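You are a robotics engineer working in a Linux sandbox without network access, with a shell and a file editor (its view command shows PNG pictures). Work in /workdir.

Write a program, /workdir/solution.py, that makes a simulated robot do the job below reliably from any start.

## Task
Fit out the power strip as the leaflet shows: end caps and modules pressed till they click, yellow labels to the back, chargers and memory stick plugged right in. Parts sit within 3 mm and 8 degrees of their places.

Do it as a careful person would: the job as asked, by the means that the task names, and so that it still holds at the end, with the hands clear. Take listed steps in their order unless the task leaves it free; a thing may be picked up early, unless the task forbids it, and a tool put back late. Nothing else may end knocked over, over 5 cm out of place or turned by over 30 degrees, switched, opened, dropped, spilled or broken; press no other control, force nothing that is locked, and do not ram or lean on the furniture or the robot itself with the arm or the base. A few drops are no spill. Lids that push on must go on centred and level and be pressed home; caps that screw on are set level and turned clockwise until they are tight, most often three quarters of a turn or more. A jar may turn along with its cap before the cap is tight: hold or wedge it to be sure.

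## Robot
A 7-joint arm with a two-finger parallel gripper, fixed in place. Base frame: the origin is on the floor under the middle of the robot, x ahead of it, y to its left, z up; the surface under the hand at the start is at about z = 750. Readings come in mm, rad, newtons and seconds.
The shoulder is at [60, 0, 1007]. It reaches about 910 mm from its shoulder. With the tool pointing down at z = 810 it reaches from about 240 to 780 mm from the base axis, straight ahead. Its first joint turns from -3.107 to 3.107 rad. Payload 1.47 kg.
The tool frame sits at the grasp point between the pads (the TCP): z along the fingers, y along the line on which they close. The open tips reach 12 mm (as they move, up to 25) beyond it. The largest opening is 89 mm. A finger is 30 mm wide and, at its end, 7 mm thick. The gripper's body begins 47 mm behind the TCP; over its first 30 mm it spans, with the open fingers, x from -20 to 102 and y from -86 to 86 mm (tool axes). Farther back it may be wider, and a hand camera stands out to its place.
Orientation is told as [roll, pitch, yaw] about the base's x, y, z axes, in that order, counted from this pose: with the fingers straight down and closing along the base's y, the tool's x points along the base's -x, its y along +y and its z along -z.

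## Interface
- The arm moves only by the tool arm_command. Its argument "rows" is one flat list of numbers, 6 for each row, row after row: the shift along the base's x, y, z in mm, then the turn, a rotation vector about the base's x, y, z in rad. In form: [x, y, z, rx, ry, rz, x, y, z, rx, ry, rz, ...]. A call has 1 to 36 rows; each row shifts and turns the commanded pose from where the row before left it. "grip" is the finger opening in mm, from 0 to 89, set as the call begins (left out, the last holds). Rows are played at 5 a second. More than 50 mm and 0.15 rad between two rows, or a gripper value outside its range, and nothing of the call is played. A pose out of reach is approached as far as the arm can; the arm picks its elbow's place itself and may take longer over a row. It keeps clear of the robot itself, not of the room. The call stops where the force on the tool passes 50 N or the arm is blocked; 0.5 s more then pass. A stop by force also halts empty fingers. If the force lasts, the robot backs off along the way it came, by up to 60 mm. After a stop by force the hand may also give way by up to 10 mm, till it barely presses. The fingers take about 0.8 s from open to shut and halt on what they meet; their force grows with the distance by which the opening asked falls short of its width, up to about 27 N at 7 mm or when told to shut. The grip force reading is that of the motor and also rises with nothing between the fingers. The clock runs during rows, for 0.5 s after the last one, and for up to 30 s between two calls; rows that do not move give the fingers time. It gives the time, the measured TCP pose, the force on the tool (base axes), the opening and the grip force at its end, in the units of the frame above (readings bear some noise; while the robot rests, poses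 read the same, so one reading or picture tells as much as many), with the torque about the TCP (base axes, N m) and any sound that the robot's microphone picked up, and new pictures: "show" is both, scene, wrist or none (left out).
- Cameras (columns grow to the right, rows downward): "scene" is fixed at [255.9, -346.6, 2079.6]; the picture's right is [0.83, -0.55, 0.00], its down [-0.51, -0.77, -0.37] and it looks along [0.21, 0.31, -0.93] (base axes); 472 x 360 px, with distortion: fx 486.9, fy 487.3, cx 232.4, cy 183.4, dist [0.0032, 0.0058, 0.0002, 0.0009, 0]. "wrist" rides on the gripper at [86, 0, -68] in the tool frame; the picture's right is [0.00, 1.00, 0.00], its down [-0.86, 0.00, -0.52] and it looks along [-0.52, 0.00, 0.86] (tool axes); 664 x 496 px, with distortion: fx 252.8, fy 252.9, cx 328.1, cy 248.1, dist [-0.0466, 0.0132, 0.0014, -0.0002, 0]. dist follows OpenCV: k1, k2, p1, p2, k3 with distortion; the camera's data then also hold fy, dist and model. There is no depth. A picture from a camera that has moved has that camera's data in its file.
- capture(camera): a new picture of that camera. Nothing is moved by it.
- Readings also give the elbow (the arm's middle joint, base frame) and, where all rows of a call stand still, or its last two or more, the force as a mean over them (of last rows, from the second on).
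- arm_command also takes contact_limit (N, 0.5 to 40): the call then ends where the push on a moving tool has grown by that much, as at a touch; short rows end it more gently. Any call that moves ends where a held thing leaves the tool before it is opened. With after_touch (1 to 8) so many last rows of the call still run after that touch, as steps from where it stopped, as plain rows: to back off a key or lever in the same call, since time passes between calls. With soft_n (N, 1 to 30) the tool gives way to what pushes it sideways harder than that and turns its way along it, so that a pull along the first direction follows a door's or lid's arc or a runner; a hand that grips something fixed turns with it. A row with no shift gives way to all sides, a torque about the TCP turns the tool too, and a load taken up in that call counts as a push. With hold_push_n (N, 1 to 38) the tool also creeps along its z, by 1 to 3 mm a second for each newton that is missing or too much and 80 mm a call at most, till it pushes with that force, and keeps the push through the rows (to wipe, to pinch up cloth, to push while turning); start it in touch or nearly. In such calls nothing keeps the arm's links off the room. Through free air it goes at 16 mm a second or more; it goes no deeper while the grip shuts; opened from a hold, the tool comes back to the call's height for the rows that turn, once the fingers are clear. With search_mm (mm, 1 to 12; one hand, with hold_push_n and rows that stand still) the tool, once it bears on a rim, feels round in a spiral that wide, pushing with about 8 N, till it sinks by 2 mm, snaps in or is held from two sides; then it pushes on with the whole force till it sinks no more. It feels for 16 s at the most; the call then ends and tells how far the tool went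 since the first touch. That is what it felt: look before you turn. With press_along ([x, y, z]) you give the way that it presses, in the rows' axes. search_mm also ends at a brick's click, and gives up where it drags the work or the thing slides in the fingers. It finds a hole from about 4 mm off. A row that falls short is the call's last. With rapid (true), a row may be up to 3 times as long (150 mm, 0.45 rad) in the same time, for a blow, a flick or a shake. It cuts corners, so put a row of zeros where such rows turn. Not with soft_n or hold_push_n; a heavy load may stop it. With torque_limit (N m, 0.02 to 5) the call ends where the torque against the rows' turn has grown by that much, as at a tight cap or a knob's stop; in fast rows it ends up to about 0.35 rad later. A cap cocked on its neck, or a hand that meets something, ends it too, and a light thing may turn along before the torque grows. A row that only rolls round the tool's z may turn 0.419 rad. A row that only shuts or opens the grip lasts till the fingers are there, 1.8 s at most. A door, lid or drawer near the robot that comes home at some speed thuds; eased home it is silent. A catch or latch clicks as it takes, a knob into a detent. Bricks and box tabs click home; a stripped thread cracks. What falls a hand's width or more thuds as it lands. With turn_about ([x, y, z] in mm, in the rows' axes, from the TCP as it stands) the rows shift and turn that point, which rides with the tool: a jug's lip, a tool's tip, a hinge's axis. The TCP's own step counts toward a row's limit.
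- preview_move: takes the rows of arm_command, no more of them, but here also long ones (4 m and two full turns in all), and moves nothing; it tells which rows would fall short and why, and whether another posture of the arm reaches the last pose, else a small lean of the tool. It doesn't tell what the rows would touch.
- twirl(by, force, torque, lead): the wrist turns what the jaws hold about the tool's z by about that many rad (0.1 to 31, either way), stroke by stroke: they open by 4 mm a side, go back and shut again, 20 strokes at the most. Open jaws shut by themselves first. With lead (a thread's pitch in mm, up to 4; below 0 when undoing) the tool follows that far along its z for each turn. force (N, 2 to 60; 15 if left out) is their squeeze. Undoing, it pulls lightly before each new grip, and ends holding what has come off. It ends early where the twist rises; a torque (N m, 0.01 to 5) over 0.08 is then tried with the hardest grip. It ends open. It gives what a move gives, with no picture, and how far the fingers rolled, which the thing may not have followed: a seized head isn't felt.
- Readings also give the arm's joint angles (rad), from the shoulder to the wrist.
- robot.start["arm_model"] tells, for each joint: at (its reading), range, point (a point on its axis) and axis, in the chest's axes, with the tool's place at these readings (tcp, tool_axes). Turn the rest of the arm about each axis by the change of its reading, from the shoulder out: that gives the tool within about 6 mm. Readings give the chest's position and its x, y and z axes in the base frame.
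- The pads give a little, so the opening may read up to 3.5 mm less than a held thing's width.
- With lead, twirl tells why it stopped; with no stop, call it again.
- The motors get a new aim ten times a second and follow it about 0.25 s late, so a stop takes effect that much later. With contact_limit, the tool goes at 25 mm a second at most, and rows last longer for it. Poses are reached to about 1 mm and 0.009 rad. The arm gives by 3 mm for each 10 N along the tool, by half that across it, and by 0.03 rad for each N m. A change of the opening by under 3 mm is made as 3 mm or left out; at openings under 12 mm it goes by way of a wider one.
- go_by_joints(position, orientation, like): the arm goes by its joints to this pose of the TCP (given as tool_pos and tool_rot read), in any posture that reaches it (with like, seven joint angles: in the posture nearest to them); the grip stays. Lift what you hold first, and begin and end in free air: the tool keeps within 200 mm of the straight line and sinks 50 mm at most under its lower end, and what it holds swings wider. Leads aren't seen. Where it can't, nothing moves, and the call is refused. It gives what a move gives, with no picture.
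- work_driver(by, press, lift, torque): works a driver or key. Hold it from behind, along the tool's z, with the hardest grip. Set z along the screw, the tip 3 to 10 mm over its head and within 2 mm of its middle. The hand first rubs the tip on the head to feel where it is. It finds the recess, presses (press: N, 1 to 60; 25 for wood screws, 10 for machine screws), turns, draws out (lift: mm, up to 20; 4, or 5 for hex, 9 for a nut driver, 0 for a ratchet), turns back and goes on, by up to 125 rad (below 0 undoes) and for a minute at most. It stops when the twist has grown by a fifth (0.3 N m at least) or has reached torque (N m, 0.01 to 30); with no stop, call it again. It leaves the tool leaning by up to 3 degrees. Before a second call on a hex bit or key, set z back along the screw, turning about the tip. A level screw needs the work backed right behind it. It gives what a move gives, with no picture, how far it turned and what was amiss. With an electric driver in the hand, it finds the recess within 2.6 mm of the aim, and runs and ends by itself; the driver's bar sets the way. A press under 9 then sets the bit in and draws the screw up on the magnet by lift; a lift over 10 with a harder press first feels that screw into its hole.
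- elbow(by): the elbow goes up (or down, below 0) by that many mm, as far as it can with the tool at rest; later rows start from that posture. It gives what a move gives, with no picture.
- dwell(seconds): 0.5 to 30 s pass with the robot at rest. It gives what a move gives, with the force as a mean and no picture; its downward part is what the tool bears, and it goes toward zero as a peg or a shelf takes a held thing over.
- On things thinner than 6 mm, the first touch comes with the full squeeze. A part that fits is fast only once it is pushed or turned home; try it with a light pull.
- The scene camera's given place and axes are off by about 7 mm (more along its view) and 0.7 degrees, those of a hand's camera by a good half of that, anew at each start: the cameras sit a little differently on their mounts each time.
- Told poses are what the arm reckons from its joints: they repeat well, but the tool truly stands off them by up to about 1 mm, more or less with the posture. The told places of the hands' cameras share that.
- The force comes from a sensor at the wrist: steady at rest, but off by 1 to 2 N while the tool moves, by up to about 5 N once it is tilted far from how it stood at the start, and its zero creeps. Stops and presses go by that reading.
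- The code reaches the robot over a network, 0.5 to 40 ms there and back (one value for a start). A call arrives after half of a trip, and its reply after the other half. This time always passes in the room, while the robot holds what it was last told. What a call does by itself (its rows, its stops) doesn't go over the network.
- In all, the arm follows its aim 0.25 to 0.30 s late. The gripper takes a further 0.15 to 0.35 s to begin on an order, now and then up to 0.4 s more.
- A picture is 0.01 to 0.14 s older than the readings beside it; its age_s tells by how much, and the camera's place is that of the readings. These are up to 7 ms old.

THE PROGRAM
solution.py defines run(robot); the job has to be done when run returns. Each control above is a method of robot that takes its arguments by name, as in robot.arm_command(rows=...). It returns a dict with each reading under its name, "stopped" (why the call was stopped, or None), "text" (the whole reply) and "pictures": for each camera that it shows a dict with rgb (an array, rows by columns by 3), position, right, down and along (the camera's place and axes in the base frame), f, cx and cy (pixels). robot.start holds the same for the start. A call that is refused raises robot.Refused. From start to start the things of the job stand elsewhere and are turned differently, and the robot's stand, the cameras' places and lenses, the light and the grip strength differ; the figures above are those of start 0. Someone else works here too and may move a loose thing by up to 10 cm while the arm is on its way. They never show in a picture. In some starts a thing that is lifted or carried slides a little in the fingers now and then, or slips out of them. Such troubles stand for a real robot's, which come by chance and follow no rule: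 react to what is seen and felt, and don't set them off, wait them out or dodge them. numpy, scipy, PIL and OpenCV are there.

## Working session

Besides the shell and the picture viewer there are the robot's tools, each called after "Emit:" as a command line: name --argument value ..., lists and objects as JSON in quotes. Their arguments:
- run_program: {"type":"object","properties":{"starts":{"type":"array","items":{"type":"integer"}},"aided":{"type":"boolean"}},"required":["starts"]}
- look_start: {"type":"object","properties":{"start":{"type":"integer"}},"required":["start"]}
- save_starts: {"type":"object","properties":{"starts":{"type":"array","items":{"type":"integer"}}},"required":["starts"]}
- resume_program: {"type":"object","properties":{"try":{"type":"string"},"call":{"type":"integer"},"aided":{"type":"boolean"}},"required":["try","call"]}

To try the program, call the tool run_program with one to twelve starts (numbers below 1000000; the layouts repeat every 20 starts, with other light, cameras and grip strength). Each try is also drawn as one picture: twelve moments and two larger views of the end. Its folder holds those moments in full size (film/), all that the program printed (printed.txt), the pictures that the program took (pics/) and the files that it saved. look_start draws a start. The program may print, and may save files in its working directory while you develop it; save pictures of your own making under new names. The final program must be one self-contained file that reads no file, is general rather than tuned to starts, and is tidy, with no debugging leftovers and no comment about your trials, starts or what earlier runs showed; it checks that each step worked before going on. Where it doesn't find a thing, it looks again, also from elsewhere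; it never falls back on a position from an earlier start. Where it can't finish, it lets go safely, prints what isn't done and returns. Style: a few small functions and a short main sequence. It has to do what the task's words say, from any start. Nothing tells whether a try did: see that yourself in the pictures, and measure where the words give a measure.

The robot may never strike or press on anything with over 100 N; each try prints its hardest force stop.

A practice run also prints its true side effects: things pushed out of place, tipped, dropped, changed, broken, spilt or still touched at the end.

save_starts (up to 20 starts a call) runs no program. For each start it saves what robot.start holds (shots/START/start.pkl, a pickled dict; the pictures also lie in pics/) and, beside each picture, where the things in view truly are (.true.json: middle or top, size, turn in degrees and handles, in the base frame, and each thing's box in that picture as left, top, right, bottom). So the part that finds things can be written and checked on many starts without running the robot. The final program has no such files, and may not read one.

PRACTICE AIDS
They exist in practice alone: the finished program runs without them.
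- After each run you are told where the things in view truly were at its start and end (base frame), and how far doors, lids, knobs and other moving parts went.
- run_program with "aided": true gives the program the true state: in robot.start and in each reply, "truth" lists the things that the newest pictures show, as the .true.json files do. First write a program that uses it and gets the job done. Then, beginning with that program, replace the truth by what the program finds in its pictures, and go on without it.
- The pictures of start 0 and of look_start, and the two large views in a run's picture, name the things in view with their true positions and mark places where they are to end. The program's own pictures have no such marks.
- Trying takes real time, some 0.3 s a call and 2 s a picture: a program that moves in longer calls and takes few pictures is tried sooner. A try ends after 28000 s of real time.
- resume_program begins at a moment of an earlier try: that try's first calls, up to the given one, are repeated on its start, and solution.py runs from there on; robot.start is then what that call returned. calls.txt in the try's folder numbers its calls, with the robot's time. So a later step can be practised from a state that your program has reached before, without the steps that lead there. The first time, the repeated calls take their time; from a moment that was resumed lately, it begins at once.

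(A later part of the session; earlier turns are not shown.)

```bash
cd /workdir && wc -l src/*.py && cat src/a_head.py src/b_shapes.py
```

```text
   70 src/a_head.py
  212 src/b_shapes.py
  267 src/c_see.py
  157 src/d_hand.py
  256 src/e_bench.py
  115 src/f_plan.py
  246 src/g_steps.py
   36 src/z_dev.py
 1359 total
"""Fit out the desk power strip as its leaflet shows.

Every thing is found by fitting its solid model to pictures of the wrist
camera. Each part is picked, measured in the hand, pressed home till it
clicks and checked by sight. Lengths are in mm, angles in rad, forces in N;
poses are 4 x 4 matrices.
"""
from contextlib import suppress
from copy import copy
from dataclasses import dataclass
from functools import cache, cached_property, partial
from itertools import combinations, cycle, product
from operator import itemgetter

import cv2
import numpy as np
from scipy.spatial import ConvexHull
from scipy.spatial.transform import Rotation

PI = np.pi
X, Y, Z = np.eye(3)
TABLE = 750
first = itemgetter(0)


class Trouble(Exception):
    """A step did not work out."""


# ---------------------------------------------------------------- poses

def shift(offset):
    pose = np.eye(4)
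    pose[:3, 3] = offset
    return pose


def turn(rotation_vector):
    pose = np.eye(4)
    pose[:3, :3] = Rotation.from_rotvec(rotation_vector).as_matrix()
    return pose


def inverse(pose):
    return np.linalg.inv(pose)


def place(pose, points):
    return np.asarray(points) @ pose[:3, :3].T + pose[:3, 3]


def rotation_of(pose):
    return Rotation.from_matrix(pose[:3, :3]).as_rotvec()


def nudged(pose, step, pivot):
    """The pose shifted by step[:3] and turned by step[3:] about a point."""
    return shift(pivot + step[:3]) @ turn(step[3:]) @ shift(-pivot) @ pose


def gap(pose, other):
    """Distance and angle between two poses."""
    between = inverse(pose) @ other
    return np.linalg.norm(between[:3, 3]), np.linalg.norm(rotation_of(between))


def unit(vectors):
    return vectors / np.maximum(np.linalg.norm(vectors, axis=-1, keepdims=True), 1e-9)


# ---------------------------------------------------------------- solid models

HUES = dict(yellow=50, orange=22, red=3, green=122, blue=220, purple=270)
# For greys: the brightness, relative to the table, where they begin to fit, fit fully, still do so, and no longer.
SHADES = dict(black=(-1, 0, 0.05, 0.1), charcoal=(0.025, 0.045, 0.33, 0.55), dark=(-1, 0, 0.33, 0.55),
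              dim=(-1, 0, 0.4, 0.8), grey=(0.1, 0.2, 0.55, 0.7), light=(0.4, 0.65, 9, 10), metal=(-1, 0, 9, 10))


class Solid:
    """A convex piece of one colour. Of a shiny one, only the top is relied on."""

    def __init__(self, corners, colour=None, shiny=False):
        self.corners, self.colour, self.shiny = np.array(corners, float), colour, shiny

    @cached_property
    def planes(self):
        return np.unique(ConvexHull(self.corners).equations.round(4) + 0.0, axis=0)

    def moved(self, pose):
        return Solid(place(pose, self.corners), self.colour, self.shiny)

    def depth(self, points):
        """How far each point lies behind each face."""
        return -(points @ self.planes[:, :3].T + self.planes[:, 3])

    def hides(self, points, eye):
        depth = self.depth(points) - 0.05
        rate = (eye - points) @ self.planes[:, :3].T
        crossing = depth / np.where(abs(rate) < 1e-9, 1e-9, rate)
        enter = np.where(rate <= -1e-9, crossing, 0).max(1)
        return np.maximum(enter, 0) < np.where(rate > -1e-9, crossing, 1).min(1)

    def edge_samples(self, spacing):
        """Rows of a point, the edge's direction and the normals of its two faces."""
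        touching, normals = abs(self.depth(self.corners)) < 0.05, self.planes[:, :3]
        for i, j in combinations(range(len(normals)), 2):
            ends = self.corners[touching[:, i] & touching[:, j]]
            length = np.linalg.norm(ends[-1] - ends[0]) if len(ends) > 1 else 0
            if length > 2 and (not self.shiny or normals[[i, j], 2].max() > 0.9):
                for point in np.linspace(ends[0], ends[-1], max(1, int(length / spacing)) + 2)[1:-1]:
                    yield point, (ends[-1] - ends[0]) / length, normals[i], normals[j]

    def face_samples(self, spacing):
        """Rows of a point and its face's normal."""
        steps = spacing * np.mgrid[-20:21, -20:21].reshape(2, -1).T
        for plane in self.planes:
            if not self.shiny or plane[2] > 0.9:
                corners = self.corners[abs(self.corners @ plane[:3] + plane[3]) < 0.05]
                grid = corners.mean(0) + steps @ np.linalg.svd(corners - corners.mean(0))[2][:2]
                rims = abs(self.planes[:, :3] @ plane[:3]) < 0.999
                yield from ((point, plane[:3]) for point in grid[(self.depth(grid)[:, rims] > 1.2).all(1)])


def block(xs, ys, zs, *looks):
    return Solid(list(product(xs, ys, zs)), *looks)


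def rounded(half_x, half_y, radius, zs, colour, chamfer=0):
    """An upright block with round corners and a chamfer round its top."""
    rings = {(radius, zs[0]), (radius, zs[1] - chamfer), (radius - chamfer, zs[1])}
    return Solid([(sx * (half_x - radius + r * np.cos(a)), sy * (half_y - radius + r * np.sin(a)), z)
                  for sx, sy, a, (r, z) in product((-1, 1), (-1, 1), np.linspace(0, PI / 2, 4), rings)], colour)


def mark(xs, ys, z, colour):
    """A patch of colour on a top face."""
    return block(xs, ys, (z - 0.5, z + 0.15), colour, True)


class Shape:
    """Solids that move as one, with samples along their edges and on their faces.

    Of a part's solids, the first is its head and the second its foot, which goes into the strip.
    """

    SIGHTS = unit(np.array([d for d in product(range(-2, 3), repeat=3) if max(map(abs, d)) == 2], float))

    def __init__(self, solids, spacing=3.0):
        self.solids = solids
        self.corners = np.vstack([s.corners for s in solids])
        self.middle = (self.corners.min(0) + self.corners.max(0)) / 2
        self.radius = np.linalg.norm(self.corners - self.middle, axis=1).max()
        coloured = [s for s in solids if s.colour]
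        edges = np.array([row for s in coloured for row in s.edge_samples(spacing)])
        self.points, self.directions, self.sides = edges[:, 0], edges[:, 1], edges[:, 2:]
        faces = [(*row, s.colour) for s in coloured for row in s.face_samples(1.7 * spacing)]
        self.spots, self.normals, colours = (np.array(column) for column in zip(*faces))
        self.palette, self.colours = np.unique(colours, return_inverse=True)

    def unhidden(self, points, eye):
        return ~np.any([s.hides(points, eye) for s in self.solids], axis=0)

    def edges_seen(self, eye):
        """How well each edge sample shows: sharp edges in sight, and blunt ones where they make the outline."""
        facing = np.einsum('nij,nj->ni', self.sides, unit(eye - self.points))
        marked = ((self.sides[:, 0] * self.sides[:, 1]).sum(1) < 0.3) | (facing.prod(1) < 0)
        return self.unhidden(self.points, eye) * marked * np.clip(2.5 * facing.max(1), 0, 1)

    def spots_seen(self, eye):
        """How squarely each face sample shows."""
        return self.unhidden(self.spots, eye) * np.maximum((self.normals * unit(eye - self.spots)).sum(1), 0) ** 2

    @cached_property
    def sight_tables(self):
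        """The same for each of the SIGHTS."""
        return [np.array([seen(self.middle + 300 * sight) for sight in self.SIGHTS], np.float32)
                for seen in (self.edges_seen, self.spots_seen)]

    def among(self, solids):
        """The same shape, partly hidden by other solids."""
        shape = copy(self)
        shape.solids = self.solids + solids
        return shape

    def laid(self, down):
        """Its pose on the plane z = 0, with that side down and its middle over the origin."""
        pose = turn(Rotation.align_vectors([-Z], [down])[0].as_rotvec()) @ shift(-self.middle)
        return shift(-Z * place(pose, self.corners)[:, 2].min()) @ pose

    @cached_property
    def rests(self):
        """The ways it can rest on a table, upright first."""
        hull = Solid(self.corners)
        return [self.laid(hull.planes[np.argmax(hull.planes[:, :3] @ down / hull.depth(self.middle)), :3])
                for down in (-Z, X, -X, Y, -Y, Z)]

    @cached_property
    def leans(self):
        """Ways to lean on something, between those."""
        return [self.laid(down) for down in product((-1, 0, 1), repeat=3) if np.count_nonzero(down) > 1]

    def upended(self, pose):
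        """The pose with the head's two ends swapped."""
        centre = self.solids[0].corners.mean(0)
        return pose @ shift(centre) @ turn(X * PI) @ shift(-centre)

    def nearest_rest(self, pose):
        """The rest, turned about the vertical, that comes nearest to this attitude."""
        rest = max(self.rests, key=lambda rest: rest[2, :3] @ pose[2, :3])
        spin = pose[:2, :3] @ rest[:2, :3].T
        return turn(Z * np.arctan2(spin[1, 0] - spin[0, 1], spin.trace())) @ rest


def module_shape(width, colour, marks=()):
    half, foot = width / 2 - 0.1, width / 2 - 2.5
    stem = [(sx * (foot - inset), sy * (20 - inset), z)
            for sx, sy, (inset, z) in product((-1, 1), (-1, 1), ((1.7, 0), (0, 2), (0, 28)))]
    return Shape([block((-half, half), (-22.4, 22.4), (27.2, 38.8), colour), Solid(stem, 'dark'),
                  mark((1.8 - half, half - 1.8), (14.2, 21.1), 38.8, 'yellow'), *marks])


def charger_shape(colour, *marks):
    pins = [block((x - 1.7, x + 1.7), (-1.7, 1.7), (0, 19.3), 'metal') for x in (-9.5, 9.5)]
    return Shape([rounded(17.8, 9.9, 6.5, (19.3, 68.7), colour), *pins, *marks])


DIVIDERS = (-114.8, -69.25, -23.7, 21.95, 45.15, 68.35, 91.6, 114.8)
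BAYS = [(left + right) / 2 for left, right in zip(DIVIDERS, DIVIDERS[1:])]
STRIP = ([block((-154.7, 154.7), (-42.3, 42.3), (0, 6), 'dark')]
         + [block((-116.8, 116.8), (20.6 * s, 28.8 * s), (6, 41.8), 'light', True) for s in (-1, 1)]
         + [block((126.2 * s, 135.5 * s), (-19.4, 19.4), (6, 38.6), 'light', True) for s in (-1, 1)]
         + [block((x - 2.2, x + 2.2), (-20.6, 20.6), (6, 41.8), 'dark', True) for x in DIVIDERS]
         + [block((x - 6, x + 6), (-12, 12), (6, 12.9), 'yellow', True) for x in BAYS])
CAP = Shape([rounded(12.8, 28.7, 2.5, (0, 44.6), 'charcoal', 2),
             block((-6.5, 6.5), (-20.6, 20.6), (-0.15, 0.5), 'black')])
STICK = Shape([rounded(4.4, 8.9, 2.5, (12.2, 54.7), 'blue'), block((-2.2, 2.2), (-6, 6), (0, 12.2), 'metal')])


@dataclass(eq=False)
class Part:
    name: str
    shape: Shape
    along: float        # its place along the strip
    seat: float         # height of its lowest point over the table when home
    mouth: float        # the same when it just begins to enter
    stand: float = 3    # the same when it stands ready, in a tray or holder
    pose: np.ndarray = None
    pressed: bool = False   # heard or felt to be home
    staged: bool = False    # set down on bare table, ready to be tipped over
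    snags: tuple = ()       # where the fingertips met something on their way to it
    earlier: tuple = ()     # views of the table from before it was last picked up

    @property
    def plug(self):
        """Plugs can't stand by themselves."""
        return self.stand > 3

    @property
    def middle(self):
        return place(self.pose, self.shape.middle)


def leaflet():
    """The parts in the leaflet's order."""
    def module(name, bay, width, colour, *marks):
        return Part(name, module_shape(width, colour, marks), BAYS[bay], 14, 42)

    return [Part('left end cap', CAP, -130.7, 8, 38),
            Part('right end cap', CAP, 130.7, 8, 38),
            module('switch module', 0, 45, 'grey', mark((-9, 9), (-16, 10), 41, 'red')),
            module('white socket module', 1, 45, 'light'),
            module('orange socket module', 2, 45, 'orange'),
            module('usb module', 3, 22.5, 'blue', mark((-2.7, 2.7), (-6.3, 6.3), 38.8, 'dark')),
            module('network module', 4, 22.5, 'green'),
            module('video module', 5, 22.5, 'purple'),
            module('blank module', 6, 22.5, 'dark'),
            Part('white charger', charger_shape('light', mark((-4.4, 4.4), (-1.6, 1.6), 68.7, 'dark')),
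                 BAYS[1], 34, 53, 7),
            Part('black charger', charger_shape('dim'), BAYS[2], 34, 53, 7),
            Part('memory stick', STICK, BAYS[3], 41, 53, 14)]
```

```bash
cd /workdir && cat src/c_see.py
```

```text
# ---------------------------------------------------------------- seeing

DOWNWARD = turn(PI * Y)
MOUNT_LEEWAY = np.array([4, 4, 6, 0.008, 0.008, 0.008])
STANDING = np.diag([10, 10, 2, 0.01, 0.01, 0.2])
TUMBLED = np.diag([10, 10, 10, 0.2, 0.2, 0.2])
LEVEL = np.diag([10, 10, 5, 0.0001, 0.0001, 0.2])
SLIDING = np.diag([3, 3, 0.2, 0.0001, 0.0001, 0.02])
SEATED = np.diag([1, 1, 3, 0.01, 0.01, 0.02])
UNCALIBRATED = np.diag([10, 10, 8, 0.02, 0.02, 0.1])


def tool_pose(reading):
    rotation = Rotation.from_euler('xyz', reading['tool_rot']).as_rotvec()
    return shift(reading['tool_pos']) @ turn(rotation) @ DOWNWARD


def tip_reach(opening):
    """How far the fingertips stand out beyond the TCP."""
    return np.interp(opening, (0, 9, 30, 45, 58, 70, 89), (24.7, 25.4, 25.2, 23.8, 21.9, 18.8, 12.5))


def finger_blocks(opening):
    """Boxes round the fingers and their links, in the tool frame."""
    tip, pad = tip_reach(opening), opening / 2
    return [block((-wide, wide), (side * pad, side * (pad + thick)), (tip - back, tip - front))
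            for side in (-1, 1)
            for wide, thick, front, back in ((15, 13, 0, 38), (18, 20, 36, 50), (18, 45, 48, 70))]


def ramp(values, zero, one):
    return np.clip((values - zero) / (one - zero), 0, 1)


def tints(image, colours):
    """From 0 to 1: how well each pixel fits each of the colours."""
    hue, saturation, value = cv2.split(cv2.cvtColor(image, cv2.COLOR_RGB2HSV))
    plain = ramp(saturation * value, 0.17, 0.09)
    vivid = ramp(saturation, 0.15, 0.3) * ramp(saturation * value, 0.04, 0.1)
    return np.array([vivid * ramp(abs((hue - HUES[colour] + 180) % 360 - 180), 22, 10) if colour in HUES else
                     plain * ramp(value, *SHADES[colour][:2]) * ramp(value, *SHADES[colour][:1:-1])
                     for colour in colours])


class View:
    """An undistorted wrist picture, white balanced on the table, and its camera."""

    def __init__(self, picture, reading, mount):
        self.lens = np.array([[picture['f'], 0, picture['cx']], [0, picture['fy'], picture['cy']], [0, 0, 1]])
        axes = np.array([picture['right'], picture['down'], picture['along']]).T
        self.told = shift(picture['position']) @ turn(Rotation.from_matrix(axes).as_rotvec())
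        self.tool, self.opening, self.mount = tool_pose(reading), reading['opening'], mount
        self.image = cv2.undistort(picture['rgb'].astype(np.float32), self.lens, np.array(picture['dist']))
        self.mask_hand()
        pixels = self.image[self.free][::7]
        level = pixels.sum(1)
        table = (level >= np.percentile(level, 60)) & (level <= np.percentile(level, 85))
        self.image = cv2.GaussianBlur(self.image / np.median(pixels[table], axis=0), (0, 0), 0.7)

    def mask_hand(self, *held):
        """Mark the pixels that the hand, and the solids that it holds, leave free."""
        hand = np.zeros(self.image.shape[:2], np.uint8)
        for solid in (*finger_blocks(self.opening), *held):
            outline = self.project(place(self.tool, solid.corners)).round().astype(np.int32)
            cv2.fillConvexPoly(hand, cv2.convexHull(outline), 1)
        hand[int(self.project(place(self.tool, [18, 0, -38]))[1]):] = 1
        hand[[0, -1]] = hand[:, [0, -1]] = 1
        self.free = cv2.dilate(hand, np.ones((9, 9), np.uint8)) == 0

    def grain(self, blur):
        """Edge strength, and the same times the cosine and sine of twice the edge's slant."""
        dx, dy = (cv2.Sobel(self.image, cv2.CV_32F, *order) / 8 for order in ((1, 0), (0, 1)))
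        tensor = np.dstack([term.sum(2) for term in (dx * dx + dy * dy, dx * dx - dy * dy, 2 * dx * dy)])
        power = tensor[..., :1] + 1e-9
        grain = tensor / power * ramp(np.sqrt(power), 0.015, 0.05) * self.free[..., None]
        return cv2.GaussianBlur(grain, (0, 0), blur) * max(1, 0.6 * blur)

    def camera(self, mount=None):
        mount = self.mount if mount is None else mount
        return self.told @ shift(mount[:3]) @ turn(mount[3:])

    def project(self, points, mount=None):
        rays = place(inverse(self.camera(mount)), points) @ self.lens.T
        return rays[..., :2] / np.maximum(rays[..., 2:], 1)

    def scale(self, point):
        """Pixels to the mm at a point."""
        return self.lens[0, 0] / np.linalg.norm(point - self.told[:3, 3])

    def pixel(self, uv):
        """Index of the nearest pixel."""
        rows, columns = self.free.shape
        return (np.clip(uv[..., 1] + 0.5, 0, rows - 1).astype(int),
                np.clip(uv[..., 0] + 0.5, 0, columns - 1).astype(int))

    def shows(self, shape, pose):
        """Whether most of the shape lies in the free part of the picture."""
        return self.free[self.pixel(self.project(place(pose, shape.points)))].mean() > 0.7

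    def shows_bare(self, points):
        """Whether these points are all in sight, and as bright as the table."""
        pixel = self.pixel(self.project(points))
        return self.free[pixel].all() and np.percentile(self.image[pixel].min(1), 3) > 0.72

    def edge_offsets(self, uv, normals, reach):
        """Distance along each normal to the likeliest edge, and that edge's contrast."""
        across = np.arange(-reach - 1, reach + 1.1, 0.5)
        grid = (uv[:, None, None] + across[:, None, None] * normals[:, None, None]
                + np.arange(-2, 3)[:, None] * (normals[:, ::-1] * [1, -1])[:, None, None])
        samples = cv2.remap(self.image, grid.reshape(len(uv), -1, 2).astype(np.float32), None, cv2.INTER_CUBIC)
        profile = samples.reshape(len(uv), len(across), -1, 3).mean(2)
        slope = np.linalg.norm(profile[:, 2:] - profile[:, :-2], axis=2)
        before, at, after, across = slope[:, :-2], slope[:, 1:-1], slope[:, 2:], across[2:-2]
        merit = (at >= before) * (at > after) * np.minimum(at, 0.12) * np.exp(-2 * (across / reach) ** 2)
        peak = np.arange(len(uv)), merit.argmax(1)
        fine = (before - after)[peak] / np.minimum((before - 2 * at + after)[peak], -1e-9) / 4
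        return across[peak[1]] + np.clip(fine, -0.3, 0.3), np.where(merit[peak] > 0, at[peak], 0)


def edge_matches(shape, pose, view, reach):
    """Model edge points in sight, their normals in the picture, the edges found, their contrast and weight."""
    weights = shape.edges_seen(place(inverse(pose), view.camera()[:3, 3]))
    uv = view.project(place(pose, shape.points))
    along = view.project(place(pose, shape.points + shape.directions)) - uv
    lengths = np.linalg.norm(along, axis=1)
    keep = (weights > 0) & (lengths > 0.25 * np.median(lengths)) & view.free[view.pixel(uv)]
    if not keep.any():
        return None
    normals = unit(along[keep])[:, ::-1] * [1, -1]
    offsets, contrast = view.edge_offsets(uv[keep], normals, reach)
    return shape.points[keep], normals, uv[keep] + offsets[:, None] * normals, contrast, weights[keep]


def fit(shape, pose, views, leeway, reaches=(6, 4, 3, 2), own_poses=None):
    """The pose that lays the model's edges on those in the pictures.

    leeway holds, as columns, the likely errors of the given pose (shift and turn). Given the pose
    that each view shows on its own, the error of the camera's mount is fitted too, and written
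    into the array that the views share.
    """
    pivot, mount, count = place(pose, shape.middle), views[0].mount, leeway.shape[1]
    calibrate = own_poses is not None
    state = np.r_[np.zeros(count), mount / MOUNT_LEEWAY if calibrate else []]

    def unpack(values):
        return (nudged(pose, leeway @ values[:count], pivot),
                values[count:] * MOUNT_LEEWAY if calibrate else mount)

    def misses(values):
        guess, error = unpack(values)
        return np.concatenate([((view.project(place(guess, points), error) - found) * normals).sum(1)
                               for view, (points, normals, found, *_) in matches])

    for reach in reaches:
        guesses, own_poses = own_poses or [unpack(state)[0]] * len(views), None
        matches = [(view, edge_matches(shape, guess, view, reach)) for view, guess in zip(views, guesses)]
        matches = [match for match in matches if match[1]]
        if not matches:
            break
        trust = np.concatenate([ramp(contrast, 0, 0.1) ** 2 * weights for _, (*_, contrast, weights) in matches])
        here = misses(state)
        slopes = np.array([misses(state + 0.001 * e) - here for e in np.eye(len(state))]) / 0.001
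        for _ in range(4):
            miss = misses(state)
            weighted = slopes * trust / (1 + (miss / (0.2 * reach)) ** 2)
            state -= np.linalg.solve(weighted @ slopes.T + np.eye(len(state)), weighted @ miss + state)
        mount[:] = unpack(state)[1]
    return unpack(state)[0]


def colour_score(colours, seen, fits):
    """Mean fit of the face samples seen, with small patches of colour counting for more."""
    member = (colours[:, None] == np.unique(colours)).astype(np.float32)
    weights = np.sqrt(seen @ member)
    return (((seen * fits) @ member) / (weights + 1e-6)).sum(-1) / (weights.sum(-1) + 1e-6)


def likeness(shape, pose, view):
    """From 0 to 1: how well the picture bears out the shape at that pose."""
    match = edge_matches(shape, pose, view, 2)
    if not match:
        return 0.0
    points, _, found, contrast, weights = match
    miss = np.linalg.norm(view.project(place(pose, points)) - found, axis=1)
    edges = np.average(ramp(contrast, 0.01, 0.04) * ramp(miss, 1.5, 0.6), weights=weights)
    pixel = view.pixel(view.project(place(pose, shape.spots)))
    facing = shape.spots_seen(place(inverse(pose), view.camera()[:3, 3]))
    seen = facing * view.free[pixel]
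    fits = shape.colours.choose(tints(view.image[pixel][None], shape.palette))[0]
    return edges * colour_score(shape.colours, seen, fits) * ramp(seen.sum() / (facing.sum() + 1e-6), 0.1, 0.4)


def rough_poses(shape, rests, view, sites, count):
    """The likeliest poses of a shape that rests in one of these ways at one of the sites, with any turn."""
    if not len(sites):
        return []
    camera, middle = view.camera(), place(rests[0], shape.middle)
    scale = view.scale(sites.mean(0) + middle)
    grain, fits = view.grain(1.5 * scale), tints(view.image, shape.palette)
    main = cv2.dilate(fits[shape.palette == shape.solids[0].colour][0], np.ones((int(36 * scale),) * 2))
    fits[:, ~view.free] = 0.5
    busy = cv2.blur(grain[..., 0], (int(2 * shape.radius * scale),) * 2)
    sites = sites[((main > 0.5) & (busy > 0.05))[view.pixel(view.project(sites + middle))]]
    edges = slice(None, None, len(shape.points) // 100 + 1)
    spots = np.concatenate([group[::len(group) // 60 + 1] for group in
                            (np.flatnonzero(shape.colours == c) for c in np.unique(shape.colours))])
    to_picture = view.lens @ camera[:3, :3].T
    rays = (to_picture @ (sites - camera[:3, 3]).T).astype(np.float32)

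    def pixels(points, among):
        u, v, w = rays[:, among, None] + (to_picture @ points.T).astype(np.float32)[:, None]
        w = np.maximum(w, 1)
        u, v = np.clip(u / w, 0, grain.shape[1] - 1), np.clip(v / w, 0, grain.shape[0] - 1)
        return u, v, (v + 0.5).astype(np.int32) * grain.shape[1] + (u + 0.5).astype(np.int32)

    def scores_at(pose):
        sight = ((camera[:3, 3] - sites - middle) @ (pose[:3, :3] @ Shape.SIGHTS.T)).argmax(1)
        index = pixels(place(pose, shape.spots[spots]), slice(None))[2] + shape.colours[spots] * view.free.size
        scores = colour_score(shape.colours[spots], shape.sight_tables[1][:, spots][sight], fits.take(index))
        good = scores > 0.45
        u, v, index = pixels(place(pose, shape.points[edges]), good)
        du, dv, dw = (to_picture @ pose[:3, :3] @ shape.directions[edges].T).astype(np.float32)
        du, dv, slant = du - u * dw, dv - v * dw, grain.reshape(-1, 3).take(index, axis=0)
        along = ((dv * dv - du * du) * slant[..., 1] - 2 * du * dv * slant[..., 2]) / (du * du + dv * dv + 1e-9)
        seen = shape.sight_tables[0][:, edges][sight[good]]
        scores[good] *= (seen * np.clip(along, 0, 0.5)).sum(1) / seen.sum(1) * 2
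        return scores * good

    yaws = np.linspace(0, 2 * PI, int(0.7 * shape.radius), endpoint=False)
    poses = np.array([turn(Z * yaw) @ rest for rest in rests for yaw in yaws])
    scores, found = np.array([scores_at(pose) for pose in poses]), []
    while len(found) < count and scores.size and scores.max() > 0.05:
        i, j = np.unravel_index(scores.argmax(), scores.shape)
        found.append(shift(sites[j]) @ poses[i])
        alike = np.linalg.norm((poses - poses[i])[:, :3, :3], axis=(1, 2)) * shape.radius < 30
        scores[np.ix_(alike, np.linalg.norm(sites - sites[j], axis=1) < 12)] = 0
    return found


def sites_round(centre, radius, height):
    grid = 4.0 * np.mgrid[-radius // 4:radius // 4 + 1, -radius // 4:radius // 4 + 1, :1].reshape(3, -1).T
    return grid[np.linalg.norm(grid, axis=1) <= radius] + [*centre[:2], height]


def sites_under(view, height):
    return sites_round(view.camera()[:3, 3], 280, height)


def sighting(shape, guess, view, leeway=STANDING):
    """The likeness and the pose that fits best near a guess."""
    pose = fit(shape, guess, [view], leeway, (max(6, round(5 * view.scale(guess[:3, 3]))), 5, 4, 3, 2))
    return likeness(shape, pose, view), pose


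def sightings(shape, rest, view, sites, leeway=STANDING):
    """Those of a shape that rests so at one of the sites."""
    return [sighting(shape, pose, view, leeway) for pose in rough_poses(shape, [rest], view, sites, 4)]


def ranked(scored):
    return sorted(scored, key=first, reverse=True)


def best(scored):
    return max(scored, key=first, default=(0, None))
```

```bash
cd /workdir && cat src/d_hand.py src/e_bench.py
```

```text
# ---------------------------------------------------------------- the arm

SHOULDER = np.array([60, 0, 1007])
WIDE_OPEN = 89
FULL_FORCE = 33


def bearing(point):
    return np.arctan2(point[1], point[0] - SHOULDER[0])


def polar(angle, radius, height):
    return np.array([SHOULDER[0] + radius * np.cos(angle), radius * np.sin(angle), height])


def course(pose):
    """Place, tilt and yaw of a tool pose; the yaw is counted so that it never crosses the wrist's stop."""
    axis = np.cross(-Z, pose[:3, 2])
    tilt = unit(axis) * np.arctan2(np.linalg.norm(axis), -pose[2, 2])
    level, angle = turn(-tilt) @ pose, bearing(pose[:3, 3])
    return np.r_[pose[:3, 3], tilt, angle + (np.arctan2(-level[1, 0], -level[0, 0]) - angle) % (2 * PI)]


def waypoints(start, goal, corners=()):
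    """Poses one row apart, on a way that passes over the corners."""
    ends = course(start), course(goal)
    change, line = ends[1] - ends[0], np.array([point[:2] for point in (ends[0], *corners, ends[1])])
    run = np.r_[0, np.linalg.norm(np.diff(line, axis=0), axis=1).cumsum()]
    count = max(np.hypot(run[-1], change[2]) / 45, (np.linalg.norm(change[3:6]) + abs(change[6])) / 0.14)
    steps = np.linspace(*ends, int(count) + 2)
    steps[:, :2] = np.transpose([np.interp(np.linspace(0, run[-1], len(steps)), run, axis) for axis in line.T])
    return [shift(step[:3]) @ turn(step[3:6]) @ turn(Z * step[6]) @ DOWNWARD for step in steps]


def wrist_twist(pose):
    return abs(course(pose)[6] - bearing(pose[:3, 3]) - PI)


def reachable(pose):
    """Whether the arm gets to this tool pose, and a little above it."""
    wrist = place(pose, -247 * Z) - SHOULDER + [[0, 0, 0], [0, 0, 80]]
    along = wrist @ pose[:3, 2]
    across = np.linalg.norm(np.cross(wrist, pose[:3, 2]), axis=1)
    out, pointing = (pose[:3, 3] - SHOULDER)[:2], pose[:2, 2]
    nearest = np.interp(np.linalg.norm(pointing) * np.sign(pointing @ out), (0, 0.5, 0.77, 0.87, 0.94),
                        (230, 270, 345, 390, 450))
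    return np.hypot(along, across - 76).max() < 648 and np.linalg.norm(out) > nearest and wrist_twist(pose) < 2.65


def camera_at(point, yaw, pitch):
    """The tool pose that puts the wrist camera at this point."""
    return shift(point) @ turn(Z * yaw) @ turn(Y * pitch) @ DOWNWARD @ shift([-86, 0, 68])


class Hand:
    """The arm with its gripper and camera."""

    def __init__(self, robot):
        self.robot, self.reading = robot, robot.start
        self.mount = np.zeros(6)    # how far the camera truly sits off its told place
        self.held = None            # a held part's pose in the tool frame
        self.clicks = 0

    @property
    def pose(self):
        return tool_pose(self.reading)

    @property
    def force(self):
        return np.array(self.reading['wrist_force'])

    @property
    def opening(self):
        return self.reading['opening']

    def play(self, rows, **options):
        """Play rows and come to rest. True if a touch or the end of a search stopped them."""
        flat, opening = [float(value) for value in np.r_[np.ravel(rows), np.zeros(6)]], self.opening
        self.reading = self.robot.arm_command(rows=flat, **options)
        self.clicks += 'snap' in self.reading['text']
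        stopped = self.reading['stopped']
        if self.held is not None and self.opening < opening - 4:
            self.held = None
            raise Trouble('it slipped out of the fingers')
        if stopped and 'as much as was asked' not in stopped and 'search_mm' not in options:
            raise Trouble(stopped)
        return bool(stopped)

    def nudge(self, step, **options):
        count = int(np.linalg.norm(step) / 40) + 1
        return self.play([np.r_[step / count, 0, 0, 0]] * count, **options)

    def move(self, goal, corners=(), **options):
        poses = waypoints(self.pose, goal, corners)
        rows = [np.r_[b[:3, 3] - a[:3, 3], rotation_of(b @ inverse(a))] for a, b in zip(poses, poses[1:])]
        for done in range(0, len(rows), 35):
            if self.play(rows[done:done + 35], **options):
                raise Trouble('the hand met something on its way')
        distance, angle = gap(self.pose, goal)
        if distance > 8 or angle > 0.06:
            raise Trouble('the arm fell short of a pose')

    def grip(self, opening):
        self.play(np.zeros((3, 6)), grip=float(min(opening, WIDE_OPEN)))

    def rise(self, height):
        if height > self.pose[2, 3] + 2:
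            self.nudge(Z * (height - self.pose[2, 3]))

    def go_home(self):
        """Bring the arm to its plain posture, over the middle of the table."""
        self.rise(1030)
        with suppress(self.robot.Refused):
            self.reading = self.robot.go_by_joints(position=[430, 0, 1030], orientation=[0, 0, PI],
                                                   like=[0, 0, 0, 2, 0, 1.2, 0])

    def unwind(self):
        """The same, if the elbow or the wrist has swung far round."""
        joints = self.reading['joint angles']
        if abs(joints[2]) > 1 or abs(joints[4]) > 1.3:
            self.go_home()

    def look(self):
        return View(self.robot.capture(camera='wrist')['pictures']['wrist'], self.reading, self.mount)

    def look_from(self, pose):
        self.move(pose)
        return self.look()

    def feel_in(self, force, width):
        """Sink till something bears, feel round for the way in, and push with that force."""
        self.play(np.zeros((2, 6)), hold_push_n=force, search_mm=width, press_along=[0, 0, -1])
        self.ease()

    def push(self, travel):
        """Push down till a click, till the full force moves nothing more, or for that far.

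        Sideways force is relieved as it grows.
        """
        floor, clicks = self.pose[2, 3] - travel, self.clicks
        if self.force[2] < 3:
            self.nudge(-Z * travel, contact_limit=5)
        for _ in range(40):
            height, borne = self.pose[2, 3], self.force[2]
            if self.clicks > clicks or height < floor + 1:
                break
            self.nudge(np.r_[self.force[:2] / 10, -np.clip((FULL_FORCE + 2 - borne) / 2, 0, 3)])
            if min(borne, self.force[2]) > FULL_FORCE and height - self.pose[2, 3] < 0.15:
                break
        self.ease()

    def ease(self):
        for _ in range(3):
            if np.linalg.norm(self.force) > 4:
                self.nudge(self.force / [10, 10, 2])


# ---------------------------------------------------------------- what is where

SURE = 0.55


class Relief:
    """The height of what stands on the table, on a grid of 1 mm, widened by a margin."""

    CORNER, SIZE = np.array([0, -800]), np.array([1000, 1600])

    def __init__(self, solids, floor, margin):
        heights = np.full(self.SIZE[::-1], floor, np.float32)
        for solid in sorted(solids, key=lambda solid: solid.corners[:, 2].max()):
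            outline = cv2.convexHull((solid.corners[:, :2] - self.CORNER).round().astype(np.int32))
            cv2.fillConvexPoly(heights, outline, float(max(floor, solid.corners[:, 2].max())))
        self.heights = cv2.dilate(heights, np.ones((2 * margin + 1,) * 2))

    def room(self, pose, points):
        """How far these points could sink."""
        points = place(pose, points)
        column, row = np.clip(points[:, :2] - self.CORNER + 0.5, 0, self.SIZE - 1).astype(int).T
        return (points[:, 2] - self.heights[row, column]).min()


class Bench:
    """The strip and the parts, as last seen."""

    def __init__(self, hand):
        self.hand, self.parts, self.fitted = hand, leaflet(), []
        self.strip, self.strip_shape, self.views = None, Shape(STRIP, 5), []
        self.back = np.inf      # the x from which on the leaflet may stand
        self.outlooks = cycle([(610, 0.35, 0), (590, 0.45, 0.15), (620, 0.3, -0.15), (500, 0.2, 0)])

    @property
    def loose(self):
        return [part for part in self.parts if part not in self.fitted]

    def seat(self, part, height=None):
        return self.strip @ shift([part.along, 0, part.seat if height is None else height])

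    def in_mouth(self, part, pose, askew=0.14):
        """Whether a part at that pose sticks in its place, the right way round, home or not."""
        off = inverse(self.seat(part)) @ pose
        return (np.linalg.norm(off[:2, 3]) < 4 and off[2, 3] < part.mouth - part.seat - 2
                and np.linalg.norm(rotation_of(off)) < askew)

    def relief(self, floor, margin, without=None):
        things = [(self.strip_shape, self.strip)]
        things += [(part.shape, part.pose) for part in self.loose if part.pose is not None and part is not without]
        return Relief([solid.moved(pose) for shape, pose in things for solid in shape.solids], floor, margin)

    def add_to_strip(self, part):
        self.fitted.append(part)
        part.pose, part.earlier = self.seat(part), ()
        home = shift([part.along, 0, part.seat])
        self.strip_shape = Shape(self.strip_shape.solids + [solid.moved(home) for solid in part.shape.solids], 5)

    def survey(self):
        """Look over the table, each time from other places, and find the strip and the loose parts.

        After the first time, also look closely at where the hand last worked.
        """
        hand, near = self.hand, None if self.strip is None else self.hand.pose[:3, 3]
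        hand.go_home()
        hand.grip(WIDE_OPEN)
        radius, pitch, offset = next(self.outlooks)
        stands = [(polar(angle, radius, 1080), angle, pitch) for angle in np.linspace(0.7, -0.7, 5) + offset]
        if near is not None:
            centre = polar(bearing(near), np.clip(np.linalg.norm((near - SHOULDER)[:2]), 360, 600), 1000)
            angles = bearing(near) + np.array([-1.2, 0, 1.2])
            stands += [(centre + place(turn(Z * angle), 60 * X), angle, 0.25) for angle in angles]
        self.views = [hand.look_from(camera_at(eye, PI + angle, pitch)) for eye, angle, pitch in stands]
        self.find_strip()
        self.find_parts(near)

    def find_strip(self):
        shape, known = self.strip_shape, self.strip is not None
        found = [sighting(shape, self.strip, view, SLIDING) for view in self.views] if known else []
        if best(found)[0] < 0.7:
            leeway = LEVEL if known else UNCALIBRATED
            for view in self.views:
                found += sightings(shape, shape.rests[0], view, sites_under(view, TABLE), leeway)
        score, pose = best(found)
        LOG('strip', score, pose[:3, 3])
        if score < SURE:
            raise Trouble("the strip can't be found")
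        pose = shift([*pose[:2, 3], self.strip[2, 3] if known else TABLE]) @ shape.nearest_rest(pose)
        self.strip = fit(shape, pose, self.views, SLIDING) if known else self.calibrate(pose)

    def calibrate(self, pose):
        """Look at the strip from all sides, to learn both its pose and how the camera truly sits."""
        shape, views, own_poses = self.strip_shape, [], []
        self.hand.move(camera_at(polar(0, 480, 1080), PI, 0))
        for yaw, pitch, back, height in ((0.5, 0, 70, 220), (0.5, 0.5, 0, 220), (1, 0.25, 40, 240),
                                         (1.5, 0.5, 0, 220), (1.5, 0, 70, 220)):
            eye = pose[:3, 3] + place(turn(Z * yaw * PI), [-back, 0, height])
            view = self.hand.look_from(camera_at(eye, yaw * PI, pitch))
            sites = sites_round(pose[:3, 3], 120, TABLE)
            score, own_pose = best(sightings(shape, shape.rests[0], view, sites, UNCALIBRATED))
            if score > SURE:
                views.append(view)
                own_poses.append(own_pose)
        if len(views) >= 3:
            pose = fit(shape, pose, views, LEVEL, (6, 4, 3, 2, 2), own_poses=own_poses)
            for view in views + self.views:
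                view.mask_hand()
            LOG('calibrated', pose[:3, 3], self.hand.mount * [1, 1, 1, 57.3, 57.3, 57.3], [round(float(likeness(shape, pose, view)), 2) for view in views])
            if np.median([likeness(shape, pose, view) for view in views]) > 0.7:
                self.back = pose[0, 3] + 150
                return pose
        self.hand.mount[:] = 0
        raise Trouble("the strip can't be made out from near by")

    def find_parts(self, near):
        """Give each loose part its likeliest pose, the surest first. The search widens for those still missing."""
        claims = []
        for part in self.loose:
            if part.pose is not None:
                untouched = part is not self.loose[0]
                score, pose = self.borne_out(part, part.pose, 0.5 * untouched)
                claims.append((score + 0.15 * untouched, pose, part))
            part.pose, part.staged = None, False
        for search, enough in ((partial(self.astray, near), 0.6), (self.standing, 0.6), (self.fallen, 0.45)):
            claims += [(*self.borne_out(part, pose), part) for part in self.loose if part.pose is None
                       for pose in search(part) if self.may_be_at(part, pose)]
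            for score, pose, part in ranked(claims):
                if score > enough and part.pose is None and self.unclaimed(part, pose):
                    part.pose = self.as_handed(part, pose, self.strip[:3, 0] if self.on_strip(pose[:3, 3]) else -Y)
                    LOG('found', part.name, score, ERR(part, part.pose))

    def astray(self, near, part):
        """Poses for the part in work round where it was lost: it may lie anyhow, on the strip too."""
        if near is None or part is not self.loose[0]:
            return
        yield from (self.seat(part, height) for height in range(part.seat, part.mouth + 1, 4))
        shape, views, sites = part.shape, self.views[-3:], sites_round(near, 200, TABLE + 2)
        on, beside = self.on_strip(sites), self.on_strip(sites, 40)
        raised = np.vstack([sites[beside & ~on], *(sites[on] + Z * height for height in (10, 30, 50))])
        searches = [([rest], among, 2) for among in (sites[~beside], raised) for rest in shape.rests]
        searches.append((shape.leans, raised, 6))
        guesses = [self.seat(part, part.mouth - 3) @ turn(axis * lean)
                   for axis, lean in product((X, Y), (-0.4, -0.25, -0.1, 0.1, 0.25, 0.4))]
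        for view in views:
            found = [sighting(shape, pose, view, TUMBLED)
                     for rests, among, count in searches for pose in rough_poses(shape, rests, view, among, count)]
            likely = [pose for score, pose in ranked(found) if score > 0.3 and self.is_new(part, pose)]
            for pose, depth in product(likely[:4], (-10, 0, 10)):
                pose = shift(unit(place(pose, shape.middle) - view.camera()[:3, 3]) * depth) @ pose
                guesses += [pose, shape.upended(pose)]
        yield from (fit(self.in_sight(part, guess), guess, views, TUMBLED, (5, 4, 3)) for guess in guesses)

    def standing(self, part):
        return [pose for view in self.views for pose in self.candidates(part, view, part.shape.rests[:1])]

    def fallen(self, part):
        return [pose for view in self.views for pose in self.candidates(part, view, part.shape.rests[1:])]

    def on_strip(self, points, margin=0):
        return (abs(place(inverse(self.strip), points)[..., :2]) - margin < (150, 38)).all(-1)

    def candidates(self, part, view, rests, near=None):
        """Poses that one view suggests for a part that rests in one of these ways, off the strip."""
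        for rest in rests:
            height = TABLE + (part.stand if rest[2, 2] > 0.9 else 2)
            sites = sites_under(view, height) if near is None else sites_round(near, 130, height)
            found = sightings(part.shape, rest, view, sites[~self.on_strip(sites)])
            yield from (pose for score, pose in found if score > 0.4)

    def in_sight(self, part, pose):
        """A part's shape at a pose, with the strip hiding what it would."""
        solids = self.strip_shape.solids if self.on_strip(pose[:3, 3], 40) else []
        return part.shape.among([solid.moved(inverse(pose) @ self.strip) for solid in solids])

    def borne_out(self, part, pose, if_unseen=0):
        """The likeness and the pose on which the survey's views agree."""
        shape = self.in_sight(part, pose)
        views = [view for view in self.views if view.shows(shape, pose)]
        if not views:
            return if_unseen, pose
        pose = fit(shape, pose, views, STANDING, (3, 2))
        scores = sorted([0.4] + [likeness(shape, pose, view) for view in views])
        return np.mean(scores[-3:]) - self.doubt(pose), pose

    def doubt(self, pose):
        """What is seen far behind the strip may well be a drawing on the leaflet."""
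        return 0.25 * (pose[0, 3] > self.back)

    def is_new(self, part, pose):
        """Whether nothing like the part was there while the part was known to be elsewhere."""
        shape = self.in_sight(part, pose)
        return all(likeness(shape, pose, view) < 0.4 for view in part.earlier)

    def may_be_at(self, part, pose):
        """Whether the pose is new, and sinks neither into the table nor into the strip."""
        points = place(inverse(self.strip) @ pose, part.shape.points)
        sunk = max(solid.depth(points).min(1).max() for solid in self.strip_shape.solids)
        over_bays = self.on_strip(place(pose, part.shape.middle), -12)
        high_enough = points[:, 2].max() > 48 if over_bays else points[:, 2].min() > -6
        return high_enough and (sunk < 4 or self.in_mouth(part, pose, 0.5)) and self.is_new(part, pose)

    def unclaimed(self, part, pose):
        """Whether no other part is known to be there."""
        others = [other.middle for other in self.parts if other.pose is not None and other is not part]
        return all(np.linalg.norm(place(pose, part.shape.middle) - other) > 18 for other in others)

    @staticmethod
    def as_handed(part, pose, way):
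        """Plugs and caps look the same both ways round: keep their x axis pointing that way."""
        return pose @ turn(Z * PI) if (part.plug or part.shape is CAP) and pose[:3, 0] @ way < 0 else pose

    def look_for(self, part):
        """Take a close look at a part that should be under the hand, or else near by."""
        view, shape = self.hand.look(), part.shape
        sites = sites_round(part.middle, 12, place(part.pose, shape.corners)[:, 2].min())
        others = sightings(shape, shape.nearest_rest(part.pose), view, sites)
        others.append(sighting(shape, shape.upended(part.pose), view))
        score, pose = sighting(self.in_sight(part, part.pose), part.pose, view)
        if max(score, best(others)[0]) < 0.7:
            LOG('not at its place', part.name, score, ERR(part, part.pose))
            for other in self.candidates(part, view, shape.rests, part.middle):
                tipped = other[2, :3] @ part.pose[2, :3] < 0.7
                if self.unclaimed(part, other):
                    others.append((likeness(shape, other, view) - self.doubt(other) - 0.15 * tipped, other))
        if best(others)[0] > score + 0.08:
            score, pose = best(others)
        if score < 0.45:
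            raise Trouble('it is not where it was')
        part.staged &= np.linalg.norm(place(pose, shape.middle) - part.middle) < 30
        part.pose = self.as_handed(part, pose, part.pose[:3, 0])
        LOG('close', part.name, score, ERR(part, part.pose))

    def track_strip(self, view):
        """Follow the strip, which may have slid or been moved."""
        shape = self.strip_shape
        pose = fit(shape, self.strip, [view], SLIDING)
        found = [(likeness(shape, pose, view), pose)]
        if best(found)[0] < 0.7:
            sites = sites_round(pose[:3, 3], 120, self.strip[2, 3])
            found += sightings(shape, shape.rests[0], view, sites, SLIDING)
        score, pose = best(found)
        LOG('track strip', found[0][0], score, (pose - self.strip)[:3, 3], np.degrees(rotation_of(pose @ inverse(self.strip))[2]))
        if score < SURE:
            raise Trouble('the strip is not where it was')
        self.strip = pose

    def work_spots(self, part):
        """Patches of bare table within easy reach, near a part and well out from the robot first."""
        relief, spots = self.relief(TABLE, 20, part), []
        for radius, angle in product((380, 420, 460, 500), np.arange(-0.9, 0.91, 0.1)):
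            spot = polar(angle, radius, TABLE)
            patch = sites_round(spot, 64, TABLE)
            if any(view.shows_bare(patch) for view in self.views) and relief.room(np.eye(4), patch) > -1:
                spots.append((2 * np.linalg.norm(spot - SHOULDER) - np.linalg.norm(spot - part.middle), spot))
        return [spot for _, spot in ranked(spots)]
```

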